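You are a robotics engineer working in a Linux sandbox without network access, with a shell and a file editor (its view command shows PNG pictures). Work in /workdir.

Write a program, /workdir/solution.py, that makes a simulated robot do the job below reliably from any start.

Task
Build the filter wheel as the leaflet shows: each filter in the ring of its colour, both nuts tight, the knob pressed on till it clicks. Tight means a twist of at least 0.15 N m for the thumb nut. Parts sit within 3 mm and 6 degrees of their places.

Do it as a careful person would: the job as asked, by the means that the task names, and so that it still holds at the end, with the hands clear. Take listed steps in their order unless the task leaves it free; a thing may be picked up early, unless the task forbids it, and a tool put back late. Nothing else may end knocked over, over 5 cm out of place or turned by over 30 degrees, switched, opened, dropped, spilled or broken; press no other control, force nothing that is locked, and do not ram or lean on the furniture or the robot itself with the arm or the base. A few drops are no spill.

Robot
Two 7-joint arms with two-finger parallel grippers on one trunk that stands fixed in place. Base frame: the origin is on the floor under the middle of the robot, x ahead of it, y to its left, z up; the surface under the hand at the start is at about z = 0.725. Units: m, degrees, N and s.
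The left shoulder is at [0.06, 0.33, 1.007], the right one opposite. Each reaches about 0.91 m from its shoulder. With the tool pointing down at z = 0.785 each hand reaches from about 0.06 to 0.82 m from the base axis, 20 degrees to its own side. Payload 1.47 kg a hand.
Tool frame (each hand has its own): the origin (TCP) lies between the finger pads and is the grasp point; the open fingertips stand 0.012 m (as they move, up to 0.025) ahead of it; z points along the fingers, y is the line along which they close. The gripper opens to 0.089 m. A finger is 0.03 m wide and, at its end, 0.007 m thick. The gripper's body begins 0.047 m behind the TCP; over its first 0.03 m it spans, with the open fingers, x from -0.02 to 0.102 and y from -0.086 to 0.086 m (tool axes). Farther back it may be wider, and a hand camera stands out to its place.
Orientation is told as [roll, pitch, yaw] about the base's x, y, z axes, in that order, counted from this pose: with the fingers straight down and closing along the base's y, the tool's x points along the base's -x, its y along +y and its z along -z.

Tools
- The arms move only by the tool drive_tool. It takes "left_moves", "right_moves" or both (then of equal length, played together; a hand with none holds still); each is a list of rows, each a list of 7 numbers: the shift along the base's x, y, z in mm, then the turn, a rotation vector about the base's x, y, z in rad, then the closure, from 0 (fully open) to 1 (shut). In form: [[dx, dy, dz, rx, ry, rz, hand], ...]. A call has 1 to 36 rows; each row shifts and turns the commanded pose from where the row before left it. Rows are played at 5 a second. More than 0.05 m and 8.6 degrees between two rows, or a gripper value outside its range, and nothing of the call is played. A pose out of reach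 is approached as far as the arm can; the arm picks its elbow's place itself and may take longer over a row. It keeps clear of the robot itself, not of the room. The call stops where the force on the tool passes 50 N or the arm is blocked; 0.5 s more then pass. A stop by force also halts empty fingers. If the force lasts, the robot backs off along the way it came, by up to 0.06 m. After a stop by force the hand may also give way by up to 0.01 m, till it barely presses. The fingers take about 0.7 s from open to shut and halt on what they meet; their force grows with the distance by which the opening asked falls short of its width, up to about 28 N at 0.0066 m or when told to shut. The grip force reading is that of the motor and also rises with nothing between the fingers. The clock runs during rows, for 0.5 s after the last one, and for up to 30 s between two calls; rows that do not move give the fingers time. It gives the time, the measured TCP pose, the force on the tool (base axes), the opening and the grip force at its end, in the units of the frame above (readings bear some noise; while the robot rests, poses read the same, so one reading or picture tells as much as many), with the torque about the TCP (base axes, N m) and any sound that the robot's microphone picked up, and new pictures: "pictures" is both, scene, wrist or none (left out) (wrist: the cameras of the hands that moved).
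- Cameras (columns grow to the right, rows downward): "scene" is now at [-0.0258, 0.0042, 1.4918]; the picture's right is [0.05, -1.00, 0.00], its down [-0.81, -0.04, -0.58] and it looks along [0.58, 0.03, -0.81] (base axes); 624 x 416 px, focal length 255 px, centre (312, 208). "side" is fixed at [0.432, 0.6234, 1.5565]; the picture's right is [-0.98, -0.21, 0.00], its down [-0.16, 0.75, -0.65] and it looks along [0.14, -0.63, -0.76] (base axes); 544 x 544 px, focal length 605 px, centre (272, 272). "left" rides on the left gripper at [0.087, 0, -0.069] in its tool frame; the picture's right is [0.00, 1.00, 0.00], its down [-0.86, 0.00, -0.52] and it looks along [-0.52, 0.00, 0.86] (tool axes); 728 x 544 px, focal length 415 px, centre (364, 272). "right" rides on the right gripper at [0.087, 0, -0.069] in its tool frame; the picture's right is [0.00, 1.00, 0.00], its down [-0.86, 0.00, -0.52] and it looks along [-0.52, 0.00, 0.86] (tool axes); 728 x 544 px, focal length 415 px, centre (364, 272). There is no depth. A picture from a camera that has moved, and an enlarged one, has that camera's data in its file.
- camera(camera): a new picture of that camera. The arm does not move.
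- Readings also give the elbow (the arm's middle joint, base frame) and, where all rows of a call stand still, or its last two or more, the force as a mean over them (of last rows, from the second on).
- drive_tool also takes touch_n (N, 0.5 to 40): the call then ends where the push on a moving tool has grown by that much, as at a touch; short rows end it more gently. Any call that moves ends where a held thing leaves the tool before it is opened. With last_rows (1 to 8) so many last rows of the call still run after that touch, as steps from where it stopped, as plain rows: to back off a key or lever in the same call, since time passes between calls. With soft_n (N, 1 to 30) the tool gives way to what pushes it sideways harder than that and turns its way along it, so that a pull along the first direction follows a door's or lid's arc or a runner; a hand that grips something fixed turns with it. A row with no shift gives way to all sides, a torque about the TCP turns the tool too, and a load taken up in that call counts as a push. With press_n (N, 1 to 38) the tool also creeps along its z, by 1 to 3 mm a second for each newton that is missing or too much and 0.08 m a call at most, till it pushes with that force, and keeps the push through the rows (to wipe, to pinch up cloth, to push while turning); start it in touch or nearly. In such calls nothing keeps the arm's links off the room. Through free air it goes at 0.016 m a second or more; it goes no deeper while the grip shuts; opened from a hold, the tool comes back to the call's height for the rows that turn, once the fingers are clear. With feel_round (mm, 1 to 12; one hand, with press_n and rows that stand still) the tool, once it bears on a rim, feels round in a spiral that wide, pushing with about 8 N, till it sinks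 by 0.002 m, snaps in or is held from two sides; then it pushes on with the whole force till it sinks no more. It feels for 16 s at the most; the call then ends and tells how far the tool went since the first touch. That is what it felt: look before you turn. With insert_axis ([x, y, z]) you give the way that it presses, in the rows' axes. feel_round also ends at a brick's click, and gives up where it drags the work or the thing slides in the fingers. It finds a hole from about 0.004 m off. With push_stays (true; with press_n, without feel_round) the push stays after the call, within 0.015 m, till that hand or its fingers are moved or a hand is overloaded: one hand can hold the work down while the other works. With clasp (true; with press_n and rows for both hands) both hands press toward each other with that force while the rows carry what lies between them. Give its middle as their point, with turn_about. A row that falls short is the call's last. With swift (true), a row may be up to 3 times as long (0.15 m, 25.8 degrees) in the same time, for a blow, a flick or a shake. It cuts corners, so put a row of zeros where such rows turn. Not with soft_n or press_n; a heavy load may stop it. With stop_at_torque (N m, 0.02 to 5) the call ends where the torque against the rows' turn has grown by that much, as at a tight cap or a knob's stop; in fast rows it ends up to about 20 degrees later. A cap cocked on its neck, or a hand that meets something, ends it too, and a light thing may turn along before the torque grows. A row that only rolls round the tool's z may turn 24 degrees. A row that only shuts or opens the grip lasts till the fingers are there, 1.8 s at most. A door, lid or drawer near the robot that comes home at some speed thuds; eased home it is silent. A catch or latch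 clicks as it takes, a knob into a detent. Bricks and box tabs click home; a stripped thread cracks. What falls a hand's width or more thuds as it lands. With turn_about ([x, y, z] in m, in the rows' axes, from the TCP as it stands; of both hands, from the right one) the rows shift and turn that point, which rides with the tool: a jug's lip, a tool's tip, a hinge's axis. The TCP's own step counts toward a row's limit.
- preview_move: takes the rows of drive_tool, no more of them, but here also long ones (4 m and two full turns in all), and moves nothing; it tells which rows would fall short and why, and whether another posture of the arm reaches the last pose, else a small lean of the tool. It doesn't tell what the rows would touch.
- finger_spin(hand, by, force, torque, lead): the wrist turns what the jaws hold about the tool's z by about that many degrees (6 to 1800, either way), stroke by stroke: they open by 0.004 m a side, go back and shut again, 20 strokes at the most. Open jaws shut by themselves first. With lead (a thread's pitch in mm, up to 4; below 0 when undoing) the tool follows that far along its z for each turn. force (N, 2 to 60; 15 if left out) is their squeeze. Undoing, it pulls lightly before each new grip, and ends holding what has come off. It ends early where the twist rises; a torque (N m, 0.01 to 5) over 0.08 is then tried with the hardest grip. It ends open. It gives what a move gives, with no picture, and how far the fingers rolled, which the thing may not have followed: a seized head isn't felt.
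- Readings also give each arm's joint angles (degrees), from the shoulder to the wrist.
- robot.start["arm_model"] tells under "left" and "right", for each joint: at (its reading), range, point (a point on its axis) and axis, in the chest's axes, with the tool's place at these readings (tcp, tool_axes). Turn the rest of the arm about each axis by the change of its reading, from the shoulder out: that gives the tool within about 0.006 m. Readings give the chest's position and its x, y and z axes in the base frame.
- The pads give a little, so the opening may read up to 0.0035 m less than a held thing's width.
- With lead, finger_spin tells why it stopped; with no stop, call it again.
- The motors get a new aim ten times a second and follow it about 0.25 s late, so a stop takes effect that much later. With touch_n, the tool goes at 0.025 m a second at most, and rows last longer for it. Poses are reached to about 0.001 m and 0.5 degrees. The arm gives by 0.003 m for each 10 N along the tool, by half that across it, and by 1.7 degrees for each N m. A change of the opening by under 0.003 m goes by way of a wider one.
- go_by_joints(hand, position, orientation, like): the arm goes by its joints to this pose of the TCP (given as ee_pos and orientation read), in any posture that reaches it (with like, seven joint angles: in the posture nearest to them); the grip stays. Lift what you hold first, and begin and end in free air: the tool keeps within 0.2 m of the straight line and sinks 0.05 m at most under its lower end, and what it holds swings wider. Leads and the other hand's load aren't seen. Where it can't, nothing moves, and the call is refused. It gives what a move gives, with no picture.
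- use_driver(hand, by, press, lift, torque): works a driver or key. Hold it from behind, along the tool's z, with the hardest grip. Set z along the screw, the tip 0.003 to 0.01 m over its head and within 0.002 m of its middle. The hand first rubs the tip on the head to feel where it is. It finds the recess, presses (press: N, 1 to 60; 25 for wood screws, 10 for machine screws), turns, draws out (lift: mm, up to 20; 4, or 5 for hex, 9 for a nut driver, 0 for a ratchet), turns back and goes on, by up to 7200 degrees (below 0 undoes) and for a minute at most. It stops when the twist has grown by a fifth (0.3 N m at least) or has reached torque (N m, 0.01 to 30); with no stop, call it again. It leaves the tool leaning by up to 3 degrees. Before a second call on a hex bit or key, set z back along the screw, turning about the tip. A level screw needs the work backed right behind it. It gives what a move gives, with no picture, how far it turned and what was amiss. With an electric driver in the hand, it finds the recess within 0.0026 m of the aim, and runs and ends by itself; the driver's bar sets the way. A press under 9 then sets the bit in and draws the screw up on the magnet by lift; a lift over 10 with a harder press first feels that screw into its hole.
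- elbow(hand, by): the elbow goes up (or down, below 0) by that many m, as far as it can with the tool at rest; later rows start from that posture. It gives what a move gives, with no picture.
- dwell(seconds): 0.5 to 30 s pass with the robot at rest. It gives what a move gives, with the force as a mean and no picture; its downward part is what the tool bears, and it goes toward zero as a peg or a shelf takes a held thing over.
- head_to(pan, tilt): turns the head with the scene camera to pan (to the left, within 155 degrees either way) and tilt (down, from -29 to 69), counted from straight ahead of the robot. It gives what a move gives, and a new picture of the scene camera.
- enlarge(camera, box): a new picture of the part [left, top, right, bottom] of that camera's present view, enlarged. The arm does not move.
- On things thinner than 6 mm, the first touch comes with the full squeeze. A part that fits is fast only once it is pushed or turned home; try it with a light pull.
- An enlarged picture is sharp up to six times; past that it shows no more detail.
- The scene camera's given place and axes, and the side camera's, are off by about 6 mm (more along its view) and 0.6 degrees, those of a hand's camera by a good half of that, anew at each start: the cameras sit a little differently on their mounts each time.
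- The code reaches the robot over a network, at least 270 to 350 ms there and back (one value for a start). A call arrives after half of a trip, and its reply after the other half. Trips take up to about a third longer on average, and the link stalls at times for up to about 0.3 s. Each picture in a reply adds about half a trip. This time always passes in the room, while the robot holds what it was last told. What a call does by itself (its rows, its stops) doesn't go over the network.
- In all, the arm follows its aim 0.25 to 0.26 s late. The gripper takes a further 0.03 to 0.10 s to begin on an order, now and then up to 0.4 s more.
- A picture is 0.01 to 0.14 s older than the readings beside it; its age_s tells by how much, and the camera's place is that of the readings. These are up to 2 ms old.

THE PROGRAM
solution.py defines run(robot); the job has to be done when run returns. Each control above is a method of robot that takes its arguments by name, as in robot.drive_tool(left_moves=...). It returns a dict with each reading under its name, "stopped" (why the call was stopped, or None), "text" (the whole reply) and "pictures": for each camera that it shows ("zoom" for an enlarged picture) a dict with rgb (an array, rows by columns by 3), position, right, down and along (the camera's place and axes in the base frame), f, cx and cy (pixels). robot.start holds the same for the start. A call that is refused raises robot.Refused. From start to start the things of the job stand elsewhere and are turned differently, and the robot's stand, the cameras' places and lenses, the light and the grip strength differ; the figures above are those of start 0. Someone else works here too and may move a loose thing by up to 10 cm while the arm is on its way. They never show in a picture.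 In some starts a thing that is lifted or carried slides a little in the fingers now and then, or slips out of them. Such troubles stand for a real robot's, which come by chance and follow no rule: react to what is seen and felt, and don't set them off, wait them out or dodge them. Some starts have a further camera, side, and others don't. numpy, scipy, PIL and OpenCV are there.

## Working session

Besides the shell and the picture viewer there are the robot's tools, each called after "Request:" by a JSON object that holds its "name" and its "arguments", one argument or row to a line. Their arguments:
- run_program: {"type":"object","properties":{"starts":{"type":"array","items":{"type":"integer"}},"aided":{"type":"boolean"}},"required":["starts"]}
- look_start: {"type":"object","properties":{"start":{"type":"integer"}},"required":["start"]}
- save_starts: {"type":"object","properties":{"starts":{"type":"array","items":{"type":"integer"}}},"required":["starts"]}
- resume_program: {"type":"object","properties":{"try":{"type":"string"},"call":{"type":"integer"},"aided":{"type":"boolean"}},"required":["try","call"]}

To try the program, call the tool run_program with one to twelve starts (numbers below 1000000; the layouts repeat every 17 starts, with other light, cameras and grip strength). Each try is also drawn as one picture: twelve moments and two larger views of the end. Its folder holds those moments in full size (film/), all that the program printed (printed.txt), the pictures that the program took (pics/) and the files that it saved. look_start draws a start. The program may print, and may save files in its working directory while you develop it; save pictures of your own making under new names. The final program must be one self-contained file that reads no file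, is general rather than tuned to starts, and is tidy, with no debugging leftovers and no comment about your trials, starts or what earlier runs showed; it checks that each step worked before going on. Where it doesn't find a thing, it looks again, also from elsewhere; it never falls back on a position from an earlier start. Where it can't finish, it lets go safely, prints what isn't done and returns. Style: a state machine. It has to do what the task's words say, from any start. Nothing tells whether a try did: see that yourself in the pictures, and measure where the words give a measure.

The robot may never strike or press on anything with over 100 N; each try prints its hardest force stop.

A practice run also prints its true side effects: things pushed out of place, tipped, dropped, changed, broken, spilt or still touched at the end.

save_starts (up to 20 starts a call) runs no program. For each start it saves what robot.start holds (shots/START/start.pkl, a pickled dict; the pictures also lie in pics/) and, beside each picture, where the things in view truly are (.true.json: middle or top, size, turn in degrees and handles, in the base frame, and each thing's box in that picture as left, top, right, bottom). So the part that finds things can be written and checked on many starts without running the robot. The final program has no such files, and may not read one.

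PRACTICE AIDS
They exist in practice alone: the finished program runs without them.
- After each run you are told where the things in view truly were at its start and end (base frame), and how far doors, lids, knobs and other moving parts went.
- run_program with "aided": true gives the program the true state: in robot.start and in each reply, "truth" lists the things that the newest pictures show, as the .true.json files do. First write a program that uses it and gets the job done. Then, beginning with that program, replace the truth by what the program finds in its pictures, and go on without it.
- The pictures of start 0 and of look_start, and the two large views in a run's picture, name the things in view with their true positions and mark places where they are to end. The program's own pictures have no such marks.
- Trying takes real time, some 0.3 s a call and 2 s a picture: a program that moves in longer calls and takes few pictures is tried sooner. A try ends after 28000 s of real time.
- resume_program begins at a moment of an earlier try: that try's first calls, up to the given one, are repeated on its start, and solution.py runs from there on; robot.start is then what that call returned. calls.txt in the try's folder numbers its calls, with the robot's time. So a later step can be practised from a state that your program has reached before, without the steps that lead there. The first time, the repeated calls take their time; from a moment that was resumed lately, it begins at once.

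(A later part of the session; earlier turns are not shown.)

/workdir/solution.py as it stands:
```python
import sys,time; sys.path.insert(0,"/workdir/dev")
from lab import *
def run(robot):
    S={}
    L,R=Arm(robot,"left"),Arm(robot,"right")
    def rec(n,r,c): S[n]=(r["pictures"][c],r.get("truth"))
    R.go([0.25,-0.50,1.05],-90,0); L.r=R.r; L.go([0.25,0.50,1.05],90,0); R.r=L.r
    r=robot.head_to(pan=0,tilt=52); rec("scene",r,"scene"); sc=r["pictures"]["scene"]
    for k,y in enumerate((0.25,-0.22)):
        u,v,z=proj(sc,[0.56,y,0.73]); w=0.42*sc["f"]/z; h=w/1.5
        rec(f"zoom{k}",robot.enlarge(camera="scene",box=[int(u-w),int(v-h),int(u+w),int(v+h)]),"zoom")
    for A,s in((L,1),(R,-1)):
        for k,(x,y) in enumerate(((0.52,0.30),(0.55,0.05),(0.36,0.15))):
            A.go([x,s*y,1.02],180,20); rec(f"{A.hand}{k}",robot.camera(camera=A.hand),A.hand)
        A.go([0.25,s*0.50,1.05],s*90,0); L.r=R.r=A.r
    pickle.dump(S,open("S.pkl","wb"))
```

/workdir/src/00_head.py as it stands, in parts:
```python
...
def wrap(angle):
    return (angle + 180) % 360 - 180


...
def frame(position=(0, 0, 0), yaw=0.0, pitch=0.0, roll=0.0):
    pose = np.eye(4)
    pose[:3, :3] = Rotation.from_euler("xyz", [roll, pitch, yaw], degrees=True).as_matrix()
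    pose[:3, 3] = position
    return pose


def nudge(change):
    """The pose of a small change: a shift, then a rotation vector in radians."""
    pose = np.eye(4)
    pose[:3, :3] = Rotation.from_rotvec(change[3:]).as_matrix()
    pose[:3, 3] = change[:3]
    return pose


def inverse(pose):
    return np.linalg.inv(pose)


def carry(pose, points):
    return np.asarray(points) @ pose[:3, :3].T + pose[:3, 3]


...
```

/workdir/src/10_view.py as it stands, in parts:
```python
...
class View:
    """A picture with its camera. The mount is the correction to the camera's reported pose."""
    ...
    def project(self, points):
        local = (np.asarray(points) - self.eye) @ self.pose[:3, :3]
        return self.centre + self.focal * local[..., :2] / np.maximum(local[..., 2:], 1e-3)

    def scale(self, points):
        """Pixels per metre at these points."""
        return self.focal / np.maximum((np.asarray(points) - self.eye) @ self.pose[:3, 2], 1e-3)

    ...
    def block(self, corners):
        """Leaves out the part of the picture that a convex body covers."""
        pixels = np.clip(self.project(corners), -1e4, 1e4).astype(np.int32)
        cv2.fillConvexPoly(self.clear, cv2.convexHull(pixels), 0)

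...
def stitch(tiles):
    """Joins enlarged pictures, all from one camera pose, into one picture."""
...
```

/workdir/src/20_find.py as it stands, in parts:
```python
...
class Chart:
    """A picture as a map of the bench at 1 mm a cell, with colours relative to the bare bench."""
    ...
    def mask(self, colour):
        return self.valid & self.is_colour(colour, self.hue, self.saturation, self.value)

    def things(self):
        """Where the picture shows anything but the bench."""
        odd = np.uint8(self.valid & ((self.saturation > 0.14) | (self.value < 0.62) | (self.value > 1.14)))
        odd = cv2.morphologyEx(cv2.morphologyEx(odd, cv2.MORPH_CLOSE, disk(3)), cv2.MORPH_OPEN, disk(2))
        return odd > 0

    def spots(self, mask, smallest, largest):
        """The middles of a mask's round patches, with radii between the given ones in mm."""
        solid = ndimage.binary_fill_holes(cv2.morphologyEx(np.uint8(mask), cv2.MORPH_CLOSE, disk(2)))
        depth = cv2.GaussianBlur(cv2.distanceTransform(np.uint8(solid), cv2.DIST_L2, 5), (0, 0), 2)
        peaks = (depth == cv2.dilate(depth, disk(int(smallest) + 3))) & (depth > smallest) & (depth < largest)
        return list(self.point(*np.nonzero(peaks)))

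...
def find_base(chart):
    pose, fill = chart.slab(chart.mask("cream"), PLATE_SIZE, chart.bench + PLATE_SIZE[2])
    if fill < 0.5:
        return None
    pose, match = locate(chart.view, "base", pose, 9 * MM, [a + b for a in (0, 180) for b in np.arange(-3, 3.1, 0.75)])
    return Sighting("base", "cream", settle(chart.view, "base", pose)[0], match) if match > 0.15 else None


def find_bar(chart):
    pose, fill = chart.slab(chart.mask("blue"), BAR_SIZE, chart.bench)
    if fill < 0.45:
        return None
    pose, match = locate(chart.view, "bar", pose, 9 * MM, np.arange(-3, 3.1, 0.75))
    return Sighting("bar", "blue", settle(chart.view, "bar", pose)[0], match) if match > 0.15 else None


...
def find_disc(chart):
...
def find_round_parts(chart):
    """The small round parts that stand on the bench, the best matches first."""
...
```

```bash
kill -- -$(cat /tmp/bash_jobs.1000/2eed69533c38/pid) 2>/dev/null; kill 1774; cd /workdir; cat > w/p1.py <<'E'
import sys,pickle,json,glob,time,collections,cProfile,pstats
exec(''.join(open(f).read() for f in sorted(glob.glob('src/[012]*.py'))))
s=pickle.load(open(f'shots/0/start.pkl','rb'))
def go():
    v=View(s['pictures']['side'])
    t=time.time(); ch=Chart(v,0.725); print('chart',time.time()-t)
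    for c in RING_ORDER+('black',): print(c,len(ch.spots(ch.mask(c),6,21)),end=' ')
    print(len(ch.spots(ch.things(),35,75)))
    t=time.time();b=find_base(ch); print('base',time.time()-t,b and b.pose[:2,3])
    t=time.time();b=find_bar(ch); print('bar',time.time()-t,b and b.pose[:2,3])
    t=time.time();b=find_disc(ch); print('disc',time.time()-t,b and b.pose[:2,3])
    t=time.time();F=find_round_parts(ch); print('round',time.time()-t,[(f.kind,f.colour,f.pose[:2,3].round(3),round(f.match,2)) for f in F])
cProfile.run('go()','/tmp/prof')
pstats.Stats('/tmp/prof').sort_stats('tottime').print_stats(10)
E
timeout 200 python3 -u w/p1.py; cat dev/lab.py dev/exp1.py
```

```text
chart 0.4331982135772705
white 7 red 3 orange 2 yellow 5 green 3 teal 2 blue 16 purple 2 black 14 8
base 1.0620543956756592 [0.58061344 0.01641258]
bar 1.115675687789917 [0.64022052 0.25339625]
disc 7.457324743270874 [0.39876688 0.18454546]
round 3.9645614624023438 [('bush', 'yellow', array([ 0.637, -0.109]), np.float64(0.81)), ('filter', 'red', array([ 0.572, -0.125]), np.float64(0.8)), ('filter', 'blue', array([ 0.402, -0.244]), np.float64(0.78)), ('filter', 'green', array([ 0.423, -0.132]), np.float64(0.78)), ('filter', 'teal', array([ 0.504, -0.134]), np.float64(0.78)), ('filter', 'purple', array([0.683, 0.091]), np.float64(0.77)), ('nut', 'yellow', array([0.465, 0.029]), np.float64(0.77)), ('nut', 'yellow', array([ 0.402, -0.044]), np.float64(0.76)), ('filter', 'yellow', array([0.415, 0.229]), np.float64(0.76)), ('filter', 'yellow', array([ 0.578, -0.191]), np.float64(0.75)), ('filter', 'orange', array([0.714, 0.135]), np.float64(0.74)), ('filter', 'orange', array([0.382, 0.23 ]), np.float64(0.72)), ('filter', 'red', array([0.356, 0.205]), np.float64(0.63)), ('filter', 'green', array([0.442, 0.204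]), np.float64(0.61)), ('knob', 'black', array([ 0.716, -0.01 ]), np.float64(0.6)), ('filter', 'teal', array([0.442, 0.17 ]), np.float64(0.6)), ('filter', 'blue', array([0.414, 0.146]), np.float64(0.55)), ('knob', 'black', array([0.399, 0.18 ]), np.float64(0.5)), ('filter', 'white', array([ 0.649, -0.258]), np.float64(0.42)), ('filter', 'red', array([ 0.577, -0.525]), np.float64(0.4)), ('filter', 'white', array([ 0.913, -0.48 ]), np.float64(0.37)), ('wide nut', 'green', array([ 0.576, -0.426]), np.float64(0.35)), ('filter', 'white', array([ 0.924, -0.373]), np.float64(0.33)), ('filter', 'blue', array([0.637, 0.255]), np.float64(0.3)), ('knob', 'black', array([ 0.475, -0.174]), np.float64(0.26)), ('knob', 'black', array([ 0.556, -0.349]), np.float64(0.24)), ('filter', 'white', array([0.923, 0.13 ]), np.float64(0.23))]
Mon Dec 21 18:46:23 2026    /tmp/prof

         422111 function calls (421557 primitive calls) in 15.776 seconds

   Ordered by: internal time
   List reduced from 445 to 10 due to restriction <10>

   ncalls  tottime  percall  cumtime  percall filename:lineno(function)
      339    3.227    0.010    8.691    0.026 <string>:266(match)
     9109    3.077    0.000    3.077    0.000 {method 'reduce' of 'numpy.ufunc' objects}
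      798    1.953    0.002    1.953    0.002 {remap}
       20    1.444    0.072    1.444    0.072 {dilate}
      120    1.240    0.010    1.240    0.010 {filter2D}
       20    0.647    0.032    0.647    0.032 {built-in method scipy.ndimage._nd_image.binary_erosion2}
       20    0.576    0.029    0.576    0.029 {built-in method scipy.ndimage._nd_image.binary_erosion}
     5458    0.341    0.000    0.341    0.000 {method 'astype' of 'numpy.ndarray' objects}
     4770    0.300    0.000    0.415    0.000 <string>:71(frame)
     3408    0.291    0.000    0.297    0.000 <string>:226(project)


"""Throw-away helpers for experiments."""
import numpy as np, pickle, cv2
from scipy.spatial.transform import Rotation as Rot
D=np.diag([-1.,1,-1]); CAM=np.array([0.087,0,-0.069])
SH={"left":np.array([0.06,0.33,1.007]),"right":np.array([0.06,-0.33,1.007])}
def RR(yaw,pitch=0,roll=0): return Rot.from_euler("xyz",[roll,pitch,yaw],degrees=True).as_matrix()@D
def tip(w): return (12+np.sqrt(55**2-(w*500-8.93)**2)-42.04)/1000
def proj(p,X):
    d=np.array(X)-p["position"]; z=d@p["along"]
    return p["cx"]+p["f"]*(d@p["right"])/z, p["cy"]+p["f"]*(d@p["down"])/z, z
class Arm:
    def __init__(s,robot,hand):
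        s.robot,s.hand=robot,hand; s.r=robot.start; s.c=1-s.r[hand+"_gripper_width"]/0.0888
        if s.r[hand+"_finger_force"]>3: s.c=1.0
        s.c=min(max(s.c,0),1)
    def g(s,k): return s.r[s.hand+"_"+k]
    @property
    def p(s): return np.array(s.g("ee_pos"))
    @property
    def R(s): e=s.g("orientation"); return RR(e[2],e[1],e[0])
    def az(s,p): d=p-SH[s.hand]; return np.degrees(np.arctan2(d[1],d[0]))
    def drive(s,rows,**k):
        k.setdefault("pictures","none")
        s.r=s.robot.drive_tool(**{s.hand+"_moves":[[float(v) for v in r] for r in rows]},**k); return s.r
    def go(s,p,yaw=None,pitch=None,step=0.035,**k):
        p=np.array(p,float); e=s.g("orientation"); p0=s.p
        q7=s.g("joint angles")[6]; psi=180+(q7 if s.hand=="left" else -q7)
        y0=e[2]+360*round((s.az(p0)+psi-e[2])/360)
        if yaw is None: y1=y0
        else: y1=s.az(p)+(yaw-s.az(p))%360
        if pitch is None: pitch=round(e[1])
        n=int(max(np.linalg.norm(p-p0)/step,np.hypot(y1-y0,pitch-e[1])/7.5))+1
        rows=[];Rp=s.R
        for i in range(1,n+1):
            t=i/n; R=RR(y0+t*(y1-y0),e[1]+t*(pitch-e[1]),e[0]*(1-t))
            rows.append([*((p-p0)/n*1000),*Rot.from_matrix(R@Rp.T).as_rotvec(),s.c]); Rp=R
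        for i in range(0,n,36):
            s.drive(rows[i:i+36],**k)
            if s.r["stopped"]: break
        return s.r
    def grip(s,w):
        s.c=float(np.clip(1-w/0.0888,0,1)); return s.drive([[0]*6+[s.c]]*2)
    def view(s,X,yaw,pitch,dist,up=0.15):
        R=RR(yaw,pitch); d=R@(np.array([-0.517,0,0.856])-up*np.array([-0.856,0,-0.517])); d/=np.linalg.norm(d)
        return s.go(np.array(X)-dist*d-R@CAM,yaw,pitch)
    def shot(s,X=None,rad=None):
        if X is None: return s.robot.camera(camera=s.hand)["pictures"][s.hand]
        R=s.R; p=dict(position=s.p+R@CAM,right=R[:,1],down=R@[-0.856,0,-0.517],along=R@[-0.517,0,0.856],f=414.8,cx=364,cy=272)
        u,v,z=proj(p,X); h=min(max(rad*p["f"]/z,46),271); w=h*728/544
        u=min(max(u,w),728-w); v=min(max(v,h),544-h)
        return s.robot.enlarge(camera=s.hand,box=[int(u-w),int(v-h),int(u+w),int(v+h)])["pictures"]["zoom"]
    def say(s,tag=""):
        print(tag,"t",s.r["time"],s.g("ee_pos"),s.g("orientation"),"F",s.g("force"),"T",s.g("wrist_torque"),"w",s.g("gripper_width"),s.g("finger_force"),"|",(s.r["stopped"] or "")[8:110],{k:v for k,v in s.r.items() if not k.startswith(("stopped","left_","right_","chest","head","left j","right j")) and k not in("stopped","text","time","pictures","truth")})
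from lab import *
np.set_printoptions(precision=2,suppress=True,linewidth=150)
B=np.array([0.58455,0.0203]); T=0.725; S={}
def pick(A,xy,w,h,yaw,pitch=0):
    t=tip(w); o=RR(yaw,pitch)[:,2]
    G=np.array([*xy,T+h])-t*o
    A.c=1-(w+0.016)/0.0888
    A.go(A.p*[1,1,0]+[0,0,0.87]); A.go([*G[:2],0.87],yaw,pitch); A.go(G+[0,0,0.02],yaw,pitch); A.go(G,yaw,pitch)
    A.grip(0); A.say("grip"); A.go(A.p*[1,1,0]+[0,0,0.87],yaw,pitch)
def hover(A,xy,z,w,h,yaw,name,pitch=0):
    G=np.array([*xy,z+h])-tip(w)*RR(yaw,pitch)[:,2]
    A.go([*G[:2],0.87],yaw,pitch); A.go(G,yaw,pitch);A.go(G,yaw,pitch)
    S[name]=(A.shot(A.p+A.R[:,2]*0.022,0.035),dict(p=A.p,o=A.g("orientation"))); pickle.dump(S,open("S.pkl","wb"))
def down(A,zhome,w,h,n=4):
    zt=zhome+h+tip(w); d=A.p[2]-zt+0.002; k=int(d/0.004)+1
    A.drive([[0,0,-d/k*1000,0,0,0,A.c]]*k,touch_n=n); e=(A.p[2]-zt)*1000; A.say(f"down {e:.1f}")
    return e
def feel(A,zhome,w,h,r=3,n=10):
    zt=zhome+h+tip(w); p=A.p
    A.drive([[0]*6+[A.c]]*3,press_n=n,feel_round=r); A.say(f"feel {(A.p[2]-zt)*1000:.1f} {(A.p-p)*1000}")
    return (A.p[2]-zt)*1000
def put(A,zhome,w,h):
    if down(A,zhome,w,h)>1.2:
        feel(A,zhome,w,h); down(A,zhome,w,h)
    A.grip(w+0.005); A.go(A.p*[1,1,0]+[0,0,0.87])
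def ring(k): a=np.pi-k*np.pi/4; return B+0.045*np.array([np.cos(a),np.sin(a)])
```

```bash
cd /workdir; python3 - <<'E'
import json,glob,numpy as np,collections
D=collections.defaultdict(list)
for i in range(17):
    T={}
    for f in glob.glob(f'shots/{i}/pics/*.true.json'):
        for t in json.load(open(f))['things']: T[tuple(t['centre'])]=t
    for t in T.values(): D[t['name']].append((i,t))
    b=[t for t in T.values() if t['name'] in('bridge bar','filter disc')]
    print(i,[(t['name'][-4:],np.round(t['centre'][:2],2).tolist(),round(min(np.hypot(t['centre'][0]-0.06,abs(t['centre'][1])-0.33),9),3),t.get('yaw',t.get('turn'))) for t in b])
for k,v in D.items():
    c=np.array([t['centre'] for i,t in v]); print(k,len(v),v[0][1]['size'],c.min(0).round(2),c.max(0).round(2))
print(v[0])
import pickle
s=pickle.load(open('shots/0/start.pkl','rb')); print([ (j['range']) for j in s['arm_model']['left']['joints']] if 'joints' in s['arm_model']['left'] else s['arm_model']['left']); print(s.keys())
E
```

```text
0 [('disc', [0.4, 0.19], np.float64(0.372), -68.0), (' bar', [0.64, 0.26], np.float64(0.589), -93.0)]
1 [('disc', [0.5, 0.21], np.float64(0.456), -84.0), (' bar', [0.72, 0.19], np.float64(0.676), -81.0)]
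2 [('disc', [0.52, 0.2], np.float64(0.481), 18.0), (' bar', [0.66, 0.18], np.float64(0.624), -97.0)]
3 [('disc', [0.5, 0.39], np.float64(0.44), 83.0), (' bar', [0.7, 0.39], np.float64(0.639), -78.0)]
4 [('disc', [0.58, 0.43], np.float64(0.533), -4.0), (' bar', [0.72, 0.4], np.float64(0.662), -112.0)]
5 [('disc', [0.6, 0.21], np.float64(0.554), -70.0), (' bar', [0.74, 0.17], np.float64(0.694), -90.0)]
6 [('disc', [0.6, 0.27], np.float64(0.548), -62.0), (' bar', [0.77, 0.24], np.float64(0.715), -103.0)]
7 [('disc', [0.37, 0.22], np.float64(0.333), -88.0), (' bar', [0.72, 0.3], np.float64(0.664), -86.0)]
8 [('disc', [0.47, 0.43], np.float64(0.426), 117.0), (' bar', [0.73, 0.4], np.float64(0.672), -80.0)]
9 [('disc', [0.47, 0.41], np.float64(0.417), 65.0), (' bar', [0.7, 0.27], np.float64(0.648), 94.0)]
10 [('disc', [0.63, 0.27], np.float64(0.576), 28.0), (' bar', [0.42, 0.16], np.float64(0.396), -131.0)]
11 [('disc', [0.46, 0.33], np.float64(0.4), 120.0), (' bar', [0.71, 0.29], np.float64(0.653), -98.0)]
12 [('disc', [0.41, 0.16], np.float64(0.384), -32.0), (' bar', [0.61, 0.22], np.float64(0.558), -90.0)]
13 [('disc', [0.5, 0.35], np.float64(0.444), 173.0), (' bar', [0.76, 0.32], np.float64(0.698), 86.0)]
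14 [('disc', [0.6, 0.32], np.float64(0.545), -108.0), (' bar', [0.77, 0.31], np.float64(0.71), 96.0)]
15 [('disc', [0.48, 0.26], np.float64(0.427), 2.0), (' bar', [0.68, 0.25], np.float64(0.628), -89.0)]
16 [('disc', [0.55, 0.35], np.float64(0.494), 124.0), (' bar', [0.76, 0.32], np.float64(0.696), -92.0)]
spacer bush 17 [0.025, 0.024, 0.012] [ 0.43 -0.17  0.73] [0.82 0.36 0.73]
filter disc 17 [0.122, 0.122, 0.026] [0.37 0.16 0.74] [0.63 0.43 0.74]
purple filter 17 [0.024, 0.024, 0.018] [ 0.42 -0.4   0.73] [0.76 0.1  0.73]
blue filter 17 [0.024, 0.024, 0.018] [ 0.38 -0.33  0.73] [0.69 0.02 0.73]
teal filter 17 [0.024, 0.024, 0.018] [ 0.4  -0.35  0.73] [0.77 0.15 0.73]
green filter 17 [0.024, 0.024, 0.018] [ 0.37 -0.36  0.73] [0.72 0.14 0.73]
yellow filter 17 [0.024, 0.024, 0.018] [ 0.42 -0.31  0.73] [0.79 0.17 0.73]
orange filter 17 [0.024, 0.024, 0.018] [ 0.39 -0.34  0.73] [0.8  0.24 0.73]
red filter 17 [0.024, 0.024, 0.018] [ 0.31 -0.38  0.73] [0.79 0.14 0.73]
white filter 17 [0.024, 0.024, 0.018] [ 0.37 -0.36  0.73] [ 0.81 -0.02  0.73]
bridge bar 17 [0.184, 0.032, 0.01] [0.42 0.16 0.73] [0.77 0.4  0.73]
thumb nut 34 [0.026, 0.025, 0.016] [ 0.34 -0.22  0.73] [0.77 0.42 0.73]
wheel knob 17 [0.032, 0.032, 0.02] [ 0.39 -0.22  0.74] [0.76 0.26 0.74]
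clamp washer 14 [0.032, 0.03, 0.009] [ 0.5  -0.48  0.73] [ 0.56 -0.28  0.73]
rotor thumb nut 11 [0.032, 0.03, 0.016] [ 0.58 -0.47  0.73] [ 0.63 -0.27  0.73]
(0, {'name': 'rotor thumb nut', 'centre': [0.58, -0.42, 0.733], 'size': [0.032, 0.03, 0.016], 'yaw': 90.0, 'tilt': 0, 'foot_top_z': [0.725, 0.741]})
{'at': [27.13, -0.36, 5.81, 112.4, 0.03, 67.96, -147.05], 'range': [[-175.0, 175.0], [-116.0, 118.0], [-175.0, 175.0], [-3.0, 181.0], [-175.0, 175.0], [-95.0, 178.0], [-175.0, 175.0]], 'point': [[0.06, 0.33, 0.0], [0.06, 0.33, 0.0], [0.0584, 0.3308, 0.293], [0.1024, 0.3023, 0.2933], [0.3933, 0.1139, 0.2366], [0.3933, 0.1139, 0.2366], [0.4571, 0.0726, 0.1396]], 'axis': [[0.0, 0.0, -1.0], [0.4561, 0.8899, 0.0], [0.0056, -0.0029, -1.0], [0.5438, 0.8392, 0.0006], [-0.778, 0.5038, 0.3753], [0.5436, 0.8394, 0.0001], [-0.0001, 0.0, 1.0]], 'slides': [False, False, False, False, False, False, False], 'tcp': [0.4571, 0.0726, -0.0102], 'tool_axes': [[-1.0, -0.0004, -0.0001], [-0.0004, 1.0, 0.0], [0.0001, 0.0, -1.0]]}
dict_keys(['stopped', 'text', 'time', 'left_ee_pos', 'left_orientation', 'left_force', 'left_wrist_torque', 'left_gripper_width', 'left_finger_force', 'left_joint angles', 'left_elbow', 'right_ee_pos', 'right_orientation', 'right_force', 'right_wrist_torque', 'right_gripper_width', 'right_finger_force', 'right_joint angles', 'right_elbow', 'chest position', 'chest axes', 'head pan, tilt', 'pictures', 'arm_model'])
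```

View /workdir/w/g_front_0.72.png

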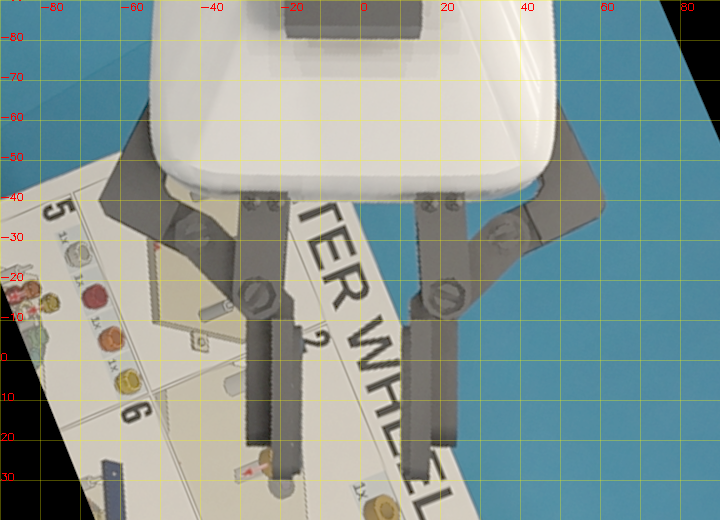

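View /workdir/w/v13_scene.png

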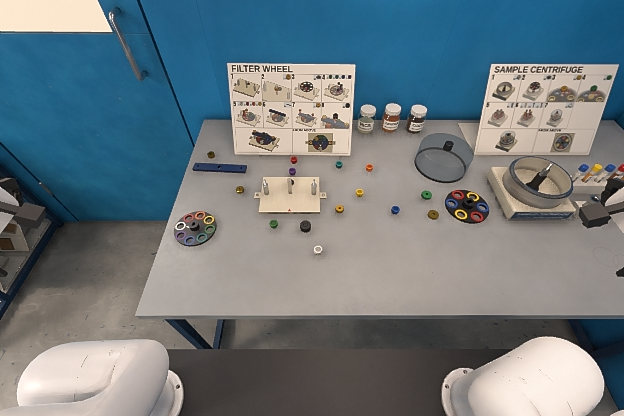

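```bash
cd /workdir; cat > src/30_arm.py <<'E'
# --------------------------------------------------------------------------------------- arms
# A hand's pose has its z axis up the tool and its fingers closing along y. The camera is at -x.

SHOULDERS = {"left": np.array([0.06, 0.33, 1.007]), "right": np.array([0.06, -0.33, 1.007])}
ARM_LENGTH, WRIST_LENGTH, WRIST_OFFSET = 0.649, 0.2467, 0.076
WIDEST = 88.8 * MM
TRAVEL_Z = 0.87
ROW_SHIFT, ROW_TURN, MOST_ROWS = 35 * MM, 7.5, 36
SIDE_GIVE = 0.15 * MM


class Trouble(Exception):
    """A step did not go as planned."""


def finger_length(width):
    """How far the fingertips stand ahead of the grasp point at this opening."""
    return np.sqrt((55 * MM) ** 2 - (width / 2 - 8.93 * MM) ** 2) - 30.04 * MM


def gripper_points(width):
    """Points on the underside of the gripper, in the hand's frame."""
    tip = -finger_length(width) / MM
    profile = ((0, 0, 15), (7, 0, 15), (13, 8, 8), (15, 42, 11), (25, 53, 12), (36, 59, 12), (48, 65, 12))
    points = [(x, side * (width / 2 / MM + out), tip + up) for out, up, half in profile
              for x in np.linspace(-half, half, 5) for side in (-1, 1)]
    points += [(x, y, 46) for x in (-25, 0, 25) for y in np.linspace(-50, 50, 7)]
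    points += [(x, y, z) for x, z in ((-72, 64), (-90, 64), (-106, 70), (-106, 97), (58, 80))
               for y in (-14, 0, 14)]
    return np.array(points) * MM


def spare_reach(hand, poses):
    """How much farther the arm could stretch at these poses."""
    axis = poses[..., :3, 2]
    wrist = poses[..., :3, 3] + WRIST_LENGTH * axis - SHOULDERS[hand]
    along = (wrist * axis).sum(-1)
    across = np.sqrt((wrist ** 2).sum(-1) - along ** 2)
    return ARM_LENGTH - np.hypot(along, across - WRIST_OFFSET)


def bearing(hand, poses):
    """The direction from the shoulder to these poses."""
    way = poses[..., :3, 3] - SHOULDERS[hand]
    return np.degrees(np.arctan2(way[..., 1], way[..., 0]))


def twist(hand, poses):
    """How far the wrist is rolled from the middle of its range at these poses."""
    return wrap(np.degrees(np.arctan2(poses[..., 1, 0], poses[..., 0, 0])) - bearing(hand, poses) - 180)


def lifted(pose, height):
    return frame(height * UP) @ pose


def at_height(pose, z):
    return lifted(pose, z - pose[2, 3])


class Arm:
    def __init__(self, robot, hand):
        self.robot, self.hand = robot, hand
        self.reply = robot.start
        self.closure = 0.0
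        self.mount = None
        picture = robot.start["pictures"].get(hand) or robot.camera(camera=hand)["pictures"][hand]
        self.plain = View(picture)
        self.lens = inverse(self.pose) @ self.plain.reported

    def read(self, name):
        return self.reply[f"{self.hand}_{name}"]

    @property
    def pose(self):
        roll, pitch, yaw = self.read("orientation")
        return frame(self.read("ee_pos"), yaw, pitch, roll)

    @property
    def width(self):
        return self.read("gripper_width")

    @property
    def force(self):
        return np.array(self.read("force"))

    def drive(self, rows, **options):
        """Plays rows of shift (m) and turn (rad). Gives the reason if the call was stopped."""
        rows = [[*(float(v) / MM for v in row[:3]), *map(float, row[3:]), self.closure] for row in rows]
        for first in range(0, len(rows), MOST_ROWS):
            self.reply = self.robot.drive_tool(**{f"{self.hand}_moves": rows[first:first + MOST_ROWS]},
                                               pictures="none", **options)
            if self.reply["stopped"]:
                return self.reply["stopped"]
        return None

    def within_reach(self, pose, spare=6 * MM):
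        for _ in range(3):
            short = max(spare - spare_reach(self.hand, pose), 0)
            pose = frame(frame(yaw=bearing(self.hand, pose))[:3, 0] * -short) @ pose
        return pose

    def rows_through(self, *targets, stride=ROW_SHIFT):
        """Rows along straight lines, on which the wrist rolls within its range."""
        start = self.pose
        rolled = self.read("joint angles")[6] * (1 if self.hand == "left" else -1)
        rolled += wrap(twist(self.hand, start) - rolled)
        path = [start]
        for target in targets:
            ends = [Rotation.from_matrix(pose[:3, :3]).as_euler("zyx"[::-1], degrees=True)
                    for pose in (start, target)]
            turn = ends[1] - ends[0]
            aim = twist(self.hand, target)
            sweep = aim - rolled + bearing(self.hand, target) - bearing(self.hand, start)
            turn[2] = wrap(turn[2]) if abs(wrap(turn[2])) < 20 else sweep
            shift = target[:3, 3] - start[:3, 3]
            count = int(max(np.linalg.norm(shift) / stride, np.linalg.norm(turn) / ROW_TURN)) + 1
            path += [self.within_reach(frame(start[:3, 3] + t * shift, *(ends[0] + t * turn)[::-1]))
                     for t in np.arange(1, count) / count] + [target]
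            start, rolled = target, aim
        return [[*(after - before)[:3, 3], *Rotation.from_matrix(after[:3, :3] @ before[:3, :3].T).as_rotvec()]
                for before, after in zip(path, path[1:])]

    def move(self, *targets):
        """Goes through free air, and makes sure of having arrived."""
        for _ in range(3):
            stopped = self.drive(self.rows_through(*targets))
            if stopped:
                raise Trouble(f"the {self.hand} arm was stopped: {stopped}")
            targets = targets[-1:]
            if np.linalg.norm((self.pose - targets[0])[:3, 3]) < 2.5 * MM:
                return
        raise Trouble(f"the {self.hand} arm does not get to its pose")

    def travel(self, target):
        """Goes up, across at a safe height, and down to the target."""
        start = self.pose
        path = [self.within_reach(at_height(pose, max(pose[2, 3], TRAVEL_Z))) for pose in (start, target)]
        self.move(*[pose for pose, end in zip(path, (start, target)) if end[2, 3] < TRAVEL_Z - 2 * MM], target)

    def park(self):
        side = np.sign(SHOULDERS[self.hand][1])
        pose = frame([0.25, 0.5 * side, 1.05])
        if np.linalg.norm((self.pose - pose)[:3, 3]) > 20 * MM:
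            rolled = np.clip(twist(self.hand, self.pose), -120, 120)
            self.travel(pose @ frame(yaw=bearing(self.hand, pose) + 180 + rolled))

    def set_fingers(self, width):
        self.closure = float(np.clip(1 - width / WIDEST, 0, 1))
        self.drive(np.zeros((2, 6)))

    def look(self, point=None, radius=None):
        """A picture of the hand's camera, enlarged on a point if one is given."""
        if point is None:
            picture = self.robot.camera(camera=self.hand)["pictures"][self.hand]
        else:
            self.plain.pose = self.pose @ self.lens @ nudge(self.mount)
            size = np.array(self.plain.rgb.shape[1::-1])
            half = size * np.clip(radius * self.plain.scale(point) / size[1], 1 / 12, 0.49)
            middle = np.clip(self.plain.project(point), half, size - half)
            box = [int(v) for v in (*(middle - half), *(middle + half))]
            picture = self.robot.enlarge(camera=self.hand, box=box)["pictures"]["zoom"]
        view = View(picture, self.mount)
        hand = view.reported @ inverse(self.lens)
        tip, inner = -finger_length(self.width), self.width / 2
        for side in (-1, 1):
            for outer, half, lowest in ((8, 15.5, -0.5), (14, 9, 7)):
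                view.block(carry(hand, list(itertools.product(
                    (-half * MM, half * MM), (side * inner, side * (inner + outer * MM)),
                    (tip + lowest * MM, 30 * MM)))))
        return view


def head_view(robot):
    """The bench as the head camera sees it, joined from enlarged pictures."""
    wide = View(robot.head_to(pan=0, tilt=52)["pictures"]["scene"])
    x0, x1, y0, y1 = BENCH_AREA
    corners = wide.project([[x, y, z] for x, z in ((x0, BENCH_Z), (x1, BENCH_Z + 0.1)) for y in (y0, y1)])
    size = np.array(wide.rgb.shape[1::-1])
    low, high = np.clip(corners.min(0), 0, size), np.clip(corners.max(0), 0, size)
    counts = np.array([3, 2])
    tile = (high - low + 4 * (counts - 1)) / counts
    tiles = []
    for index in itertools.product(*map(range, counts)):
        corner = low + (tile - 4) * index
        box = [int(v) for v in (*corner, *(corner + tile))]
        tiles.append(robot.enlarge(camera="scene", box=box)["pictures"]["zoom"])
    return stitch(tiles)


E
sed -i 's/as_euler("zyx"\[::-1\]/as_euler("xyz"/' src/30_arm.py
cat > dev/collect.py <<'E'
import pickle
def run(robot):
    S={}
    arms={h:Arm(robot,h) for h in SHOULDERS}
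    for a in arms.values(): a.park()
    v=head_view(robot)
    def dump(v): return dict(rgb=v.rgb,f=v.focal,cx=v.centre[0]+.5,cy=v.centre[1]+.5,position=v.reported[:3,3],right=v.reported[:3,0],down=v.reported[:3,1],along=v.reported[:3,2],clear=v.clear>0.5)
    S['head']=dump(v); S['truth']=robot.camera(camera='scene').get('truth')
    ch=Chart(v,BENCH_Z); b=find_base(ch); d=find_disc(ch)
    S['base']=b.pose; S['disc']=d.pose
    pickle.dump(S,open('S.pkl','wb'))
    for h,a in arms.items():
        a.set_fingers(0.085)
        for name,p in (('base',b.pose),('disc',d.pose))[:2 if h=='left' else 1]:
            views=((-120,0,.87),(-60,12,.88),(0,20,.87),(60,12,.88),(120,0,.87))
            for k,(tw,pitch,z) in enumerate(views if name=='base' else views[::-1]):
                yaw=bearing(h,p)+180+tw
                R=frame(yaw=yaw,pitch=pitch); axis=(R@a.lens)[:3,2]; cam=(R@a.lens)[:3,3]
                zz=z if name=='base' else z-0.05
                aim=p[:3,3]+0.02*UP
                tcp=aim-cam-axis*(zz+cam[2]-aim[2])/-axis[2]
                a.move(a.within_reach(frame(tcp,yaw,pitch),15*MM)) if k else a.travel(a.within_reach(frame(tcp,yaw,pitch),15*MM))
                S[h,name,k]=dump(a.look())
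        a.park()
    pickle.dump(S,open('S.pkl','wb')); print('t',a.reply['time'])
E
cat src/[0-3]*.py dev/collect.py > solution.py; python3 -c "import solution"
```

```text
(no output)
```

Request:
{"name": "run_program", "arguments": {
  "starts": [0,3],
  "aided": true
}}

```text
start 0: the program ran to its end; ended at 87 s after 45 calls; force stops 0; side effects: none; picture: runs/012_start0/film.png
truly, at the start (base frame, m): spacer bush middle [0.641, -0.104, 0.731], turned -22.0 degrees; filter disc middle [0.403, 0.187, 0.738], turned -68.0 degrees; purple filter middle [0.686, 0.095, 0.734], turned 12.0 degrees; blue filter middle [0.407, -0.24, 0.734], turned -103.0 degrees; teal filter middle [0.509, -0.131, 0.734], turned -119.0 degrees; green filter middle [0.428, -0.129, 0.734], turned 56.0 degrees; yellow filter middle [0.583, -0.187, 0.734], turned -14.0 degrees; orange filter middle [0.717, 0.138, 0.734], turned -175.0 degrees; red filter middle [0.576, -0.123, 0.734], turned 174.0 degrees; white filter middle [0.653, -0.255, 0.734], turned 13.0 degrees; bridge bar middle [0.644, 0.256, 0.73], turned -93.0 degrees; thumb nut middle [0.407, -0.04, 0.733], turned 84.0 degrees; thumb nut middle [0.47, 0.032, 0.733], turned 134.0 degrees; wheel knob middle [0.72, -0.008, 0.735], turned -97.0 degrees; clamp washer middle [0.505, -0.425, 0.729], turned -90.0 degrees; rotor thumb nut middle [0.58, -0.42, 0.733], turned 90.0 degrees
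truly, at the end (base frame, m): spacer bush middle [0.641, -0.104, 0.731], turned -22.0 degrees; filter disc middle [0.403, 0.187, 0.738], turned -68.0 degrees; purple filter middle [0.686, 0.095, 0.734], turned 12.0 degrees; blue filter middle [0.407, -0.24, 0.734], turned -103.0 degrees; teal filter middle [0.509, -0.131, 0.734], turned -119.0 degrees; green filter middle [0.428, -0.129, 0.734], turned 56.0 degrees; yellow filter middle [0.583, -0.187, 0.734], turned -14.0 degrees; orange filter middle [0.717, 0.138, 0.734], turned -175.0 degrees; red filter middle [0.576, -0.123, 0.734], turned 174.0 degrees; white filter middle [0.653, -0.255, 0.734], turned 13.0 degrees; bridge bar middle [0.644, 0.256, 0.73], turned -93.0 degrees; thumb nut middle [0.407, -0.04, 0.733], turned 84.0 degrees; thumb nut middle [0.47, 0.032, 0.733], turned 134.0 degrees; wheel knob middle [0.72, -0.008, 0.735], turned -97.0 degrees; clamp washer middle [0.505, -0.425, 0.729], turned -90.0 degrees; rotor middle [0.54, -0.54, 0.738], turned -70.0 degrees
t 86.8

start 3: the program ran to its end; ended at 88 s after 47 calls; force stops 0; side effects: none; picture: runs/012_start3/film.png
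truly, at the start (base frame, m): spacer bush middle [0.717, 0.12, 0.731], turned -116.0 degrees; filter disc middle [0.496, 0.386, 0.738], turned 83.0 degrees; purple filter middle [0.701, -0.131, 0.734], turned -75.0 degrees; blue filter middle [0.467, -0.076, 0.734], turned 20.0 degrees; teal filter middle [0.56, -0.083, 0.734], turned 134.0 degrees; green filter middle [0.379, -0.14, 0.734], turned 110.0 degrees; yellow filter middle [0.417, 0.131, 0.734], turned -166.0 degrees; orange filter middle [0.71, 0.19, 0.734], turned 54.0 degrees; red filter middle [0.464, -0.123, 0.734], turned 117.0 degrees; white filter middle [0.632, -0.076, 0.734], turned 168.0 degrees; bridge bar middle [0.696, 0.389, 0.73], turned -78.0 degrees; thumb nut middle [0.385, 0.198, 0.733], turned -20.0 degrees; thumb nut middle [0.418, -0.069, 0.733], turned 134.0 degrees; wheel knob middle [0.635, -0.192, 0.735], turned -52.0 degrees; clamp washer middle [0.505, -0.325, 0.729], turned -90.0 degrees; rotor thumb nut middle [0.58, -0.32, 0.733], turned 90.0 degrees
truly, at the end (base frame, m): spacer bush middle [0.717, 0.12, 0.731], turned -116.0 degrees; filter disc middle [0.496, 0.386, 0.738], turned 83.0 degrees; purple filter middle [0.701, -0.131, 0.734], turned -75.0 degrees; blue filter middle [0.467, -0.076, 0.734], turned 20.0 degrees; teal filter middle [0.56, -0.083, 0.734], turned 134.0 degrees; green filter middle [0.379, -0.14, 0.734], turned 110.0 degrees; yellow filter middle [0.417, 0.131, 0.734], turned -166.0 degrees; orange filter middle [0.71, 0.19, 0.734], turned 54.0 degrees; red filter middle [0.464, -0.123, 0.734], turned 117.0 degrees; white filter middle [0.632, -0.076, 0.734], turned 168.0 degrees; bridge bar middle [0.696, 0.389, 0.73], turned -78.0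 degrees; thumb nut middle [0.385, 0.198, 0.733], turned -20.0 degrees; thumb nut middle [0.418, -0.069, 0.733], turned 134.0 degrees; wheel knob middle [0.635, -0.192, 0.735], turned -52.0 degrees; rotor middle [0.54, -0.44, 0.738], turned -70.0 degrees; clamp washer middle [0.505, -0.325, 0.729], turned -90.0 degrees
t 87.6
```

Request:
{"name": "run_program", "arguments": {
  "starts": [23,25,27,31],
  "aided": true
}}

```text
start 23: the program ran to its end; ended at 87 s after 45 calls; force stops 0; side effects: none; picture: runs/013_start23/film.png
truly, at the start (base frame, m): spacer bush middle [0.535, -0.057, 0.731], turned -62.0 degrees; filter disc middle [0.605, 0.274, 0.738], turned -62.0 degrees; purple filter middle [0.461, -0.033, 0.734], turned 65.0 degrees; blue filter middle [0.47, 0.018, 0.734], turned -58.0 degrees; teal filter middle [0.712, -0.172, 0.734], turned -145.0 degrees; green filter middle [0.584, -0.219, 0.734], turned 156.0 degrees; yellow filter middle [0.567, 0.15, 0.734], turned 60.0 degrees; orange filter middle [0.779, -0.11, 0.734], turned -114.0 degrees; red filter middle [0.708, -0.122, 0.734], turned -2.0 degrees; white filter middle [0.48, -0.112, 0.734], turned 97.0 degrees; bridge bar middle [0.769, 0.236, 0.73], turned -103.0 degrees; thumb nut middle [0.766, 0.03, 0.733], turned -124.0 degrees; thumb nut middle [0.502, 0.13, 0.733], turned -176.0 degrees; wheel knob middle [0.759, -0.027, 0.735], turned 9.0 degrees; clamp washer middle [0.555, -0.425, 0.729], turned -90.0 degrees; rotor thumb nut middle [0.63, -0.42, 0.733], turned 90.0 degrees
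truly, at the end (base frame, m): spacer bush middle [0.535, -0.057, 0.731], turned -62.0 degrees; filter disc middle [0.605, 0.274, 0.738], turned -62.0 degrees; purple filter middle [0.461, -0.033, 0.734], turned 65.0 degrees; blue filter middle [0.47, 0.018, 0.734], turned -58.0 degrees; teal filter middle [0.712, -0.172, 0.734], turned -145.0 degrees; green filter middle [0.584, -0.219, 0.734], turned 156.0 degrees; yellow filter middle [0.567, 0.15, 0.734], turned 60.0 degrees; orange filter middle [0.779, -0.11, 0.734], turned -114.0 degrees; red filter middle [0.708, -0.122, 0.734], turned -2.0 degrees; white filter middle [0.48, -0.112, 0.734], turned 97.0 degrees; bridge bar middle [0.769, 0.236, 0.73], turned -103.0 degrees; thumb nut middle [0.766, 0.03, 0.733], turned -124.0 degrees; thumb nut middle [0.502, 0.13, 0.733], turned -176.0 degrees; wheel knob middle [0.759, -0.027, 0.735], turned 9.0 degrees; clamp washer middle [0.555, -0.425, 0.729], turned -90.0 degrees
t 86.5

start 25: the program ran to its end; ended at 109 s after 44 calls; force stops 0; side effects: none; picture: runs/013_start25/film.png
truly, at the start (base frame, m): spacer bush middle [0.543, -0.009, 0.731], turned 160.0 degrees; filter disc middle [0.473, 0.433, 0.738], turned 117.0 degrees; purple filter middle [0.459, -0.06, 0.734], turned 131.0 degrees; blue filter middle [0.554, -0.055, 0.734], turned 167.0 degrees; teal filter middle [0.712, 0.116, 0.734], turned -102.0 degrees; green filter middle [0.48, 0.135, 0.734], turned -174.0 degrees; yellow filter middle [0.668, -0.03, 0.734], turned -38.0 degrees; orange filter middle [0.447, 0.086, 0.734], turned -82.0 degrees; red filter middle [0.663, 0.025, 0.734], turned -132.0 degrees; white filter middle [0.393, -0.147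, 0.734], turned -103.0 degrees; bridge bar middle [0.728, 0.403, 0.73], turned -80.0 degrees; thumb nut middle [0.612, 0.424, 0.733], turned 96.0 degrees; thumb nut middle [0.614, 0.009, 0.733], turned -102.0 degrees; wheel knob middle [0.443, 0.26, 0.735], turned 176.0 degrees; clamp washer middle [0.505, -0.275, 0.729], turned -90.0 degrees; rotor thumb nut middle [0.58, -0.27, 0.733], turned 90.0 degrees
truly, at the end (base frame, m): spacer bush middle [0.543, -0.009, 0.731], turned 160.0 degrees; filter disc middle [0.473, 0.433, 0.738], turned 117.0 degrees; purple filter middle [0.459, -0.06, 0.734], turned 131.0 degrees; blue filter middle [0.554, -0.055, 0.734], turned 167.0 degrees; teal filter middle [0.712, 0.116, 0.734], turned -102.0 degrees; green filter middle [0.48, 0.135, 0.734], turned -174.0 degrees; yellow filter middle [0.668, -0.03, 0.734], turned -38.0 degrees; orange filter middle [0.447, 0.086, 0.734], turned -82.0 degrees; red filter middle [0.663, 0.025, 0.734], turned -132.0 degrees; white filter middle [0.393, -0.147, 0.734], turned -103.0 degrees; bridge bar middle [0.728, 0.403, 0.73], turned -80.0 degrees; thumb nut middle [0.612, 0.424, 0.733], turned 96.0 degrees; thumb nut middle [0.614, 0.009, 0.733], turned -102.0 degrees; wheel knob middle [0.443, 0.26, 0.735], turned 176.0 degrees; rotor middle [0.54, -0.39, 0.738], turned -70.0 degrees; centrifuge base middle [0.58, -0.59, 0.802], turned -90.0 degrees
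t 109.0

start 27: the program ran to its end; ended at 88 s after 45 calls; force stops 0; side effects: none; picture: runs/013_start27/film.png
truly, at the start (base frame, m): spacer bush middle [0.482, -0.118, 0.731], turned 109.0 degrees; filter disc middle [0.633, 0.271, 0.738], turned 28.0 degrees; purple filter middle [0.761, -0.119, 0.734], turned 134.0 degrees; blue filter middle [0.607, -0.289, 0.734], turned -2.0 degrees; teal filter middle [0.572, -0.111, 0.734], turned 120.0 degrees; green filter middle [0.616, -0.357, 0.734], turned -32.0 degrees; yellow filter middle [0.688, 0.144, 0.734], turned -55.0 degrees; orange filter middle [0.5, -0.243, 0.734], turned 158.0 degrees; red filter middle [0.768, -0.292, 0.734], turned 18.0 degrees; white filter middle [0.401, -0.141, 0.734], turned 121.0 degrees; bridge bar middle [0.416, 0.156, 0.73], turned -131.0 degrees; thumb nut middle [0.696, -0.109, 0.733], turned -145.0 degrees; thumb nut middle [0.764, 0.196, 0.733], turned 0.0 degrees; wheel knob middle [0.561, 0.148, 0.735], turned -78.0 degrees; clamp washer middle [0.555, -0.425, 0.729], turned -90.0 degrees; rotor thumb nut middle [0.63, -0.42, 0.733], turned 90.0 degrees
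truly, at the end (base frame, m): spacer bush middle [0.482, -0.118, 0.731], turned 109.0 degrees; filter disc middle [0.633, 0.271, 0.738], turned 28.0 degrees; purple filter middle [0.761, -0.119, 0.734], turned 134.0 degrees; blue filter middle [0.607, -0.289, 0.734], turned -2.0 degrees; teal filter middle [0.572, -0.111, 0.734], turned 120.0 degrees; green filter middle [0.616, -0.357, 0.734], turned -32.0 degrees; yellow filter middle [0.688, 0.144, 0.734], turned -55.0 degrees; orange filter middle [0.5, -0.243, 0.734], turned 158.0 degrees; red filter middle [0.768, -0.292, 0.734], turned 18.0 degrees; white filter middle [0.401, -0.141, 0.734], turned 121.0 degrees; bridge bar middle [0.416, 0.156, 0.73], turned -131.0 degrees; thumb nut middle [0.696, -0.109, 0.733], turned -145.0 degrees; thumb nut middle [0.764, 0.196, 0.733], turned 0.0 degrees; wheel knob middle [0.561, 0.148, 0.735], turned -78.0 degrees; clamp washer middle [0.555, -0.425, 0.729], turned -90.0 degrees
t 87.4

start 31: the program ran to its end; ended at 83 s after 45 calls; force stops 0; side effects: none; picture: runs/013_start31/film.png
truly, at the start (base frame, m): spacer bush middle [0.635, 0.208, 0.731], turned -151.0 degrees; filter disc middle [0.605, 0.319, 0.738], turned -108.0 degrees; purple filter middle [0.75, -0.091, 0.734], turned 71.0 degrees; blue filter middle [0.679, -0.227, 0.734], turned -45.0 degrees; teal filter middle [0.533, 0.051, 0.734], turned -141.0 degrees; green filter middle [0.525, 0.101, 0.734], turned 84.0 degrees; yellow filter middle [0.786, 0.028, 0.734], turned 41.0 degrees; orange filter middle [0.783, 0.116, 0.734], turned 122.0 degrees; red filter middle [0.667, -0.071, 0.734], turned 52.0 degrees; white filter middle [0.455, -0.198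, 0.734], turned 47.0 degrees; bridge bar middle [0.77, 0.314, 0.73], turned 96.0 degrees; thumb nut middle [0.483, 0.259, 0.733], turned 16.0 degrees; thumb nut middle [0.463, 0.132, 0.733], turned -174.0 degrees; wheel knob middle [0.666, -0.126, 0.735], turned -68.0 degrees; clamp washer middle [0.555, -0.375, 0.729], turned -90.0 degrees; rotor thumb nut middle [0.63, -0.37, 0.733], turned 90.0 degrees
truly, at the end (base frame, m): spacer bush middle [0.635, 0.208, 0.731], turned -151.0 degrees; filter disc middle [0.605, 0.319, 0.738], turned -108.0 degrees; purple filter middle [0.75, -0.091, 0.734], turned 71.0 degrees; blue filter middle [0.679, -0.227, 0.734], turned -45.0 degrees; teal filter middle [0.533, 0.051, 0.734], turned -141.0 degrees; green filter middle [0.525, 0.101, 0.734], turned 84.0 degrees; yellow filter middle [0.786, 0.028, 0.734], turned 41.0 degrees; orange filter middle [0.783, 0.116, 0.734], turned 122.0 degrees; red filter middle [0.667, -0.071, 0.734], turned 52.0 degrees; white filter middle [0.455, -0.198, 0.734], turned 47.0 degrees; bridge bar middle [0.77, 0.314, 0.73], turned 96.0 degrees; thumb nut middle [0.483, 0.259, 0.733], turned 16.0 degrees; thumb nut middle [0.463, 0.132, 0.733], turned -174.0 degrees; wheel knob middle [0.666, -0.126, 0.735], turned -68.0 degrees
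t 83.0
```

```bash
cd /workdir; cat > w/d1.py <<'E'
import pickle,cv2,numpy as np
S=pickle.load(open('runs/012_start3/S.pkl','rb'))
print(S['head']['rgb'].shape, S['truth'] and len(S['truth']))
cv2.imwrite('w/head.png',S['head']['rgb'][...,::-1])
ims=[]
for h in('left','right'):
  for k in (0,2,3):
    p=S[h,'base',k]; im=p['rgb'].copy(); im[~p['clear']]=im[~p['clear']]//2+np.array([100,0,0],np.uint8); ims.append(im)
m=np.vstack([np.hstack(ims[:3]),np.hstack(ims[3:])]); cv2.imwrite('w/m.png',cv2.resize(m,None,fx=.8,fy=.8,interpolation=cv2.INTER_AREA)[...,::-1])
E
python3 w/d1.py
```

```text
(812, 1838, 3) 16
```

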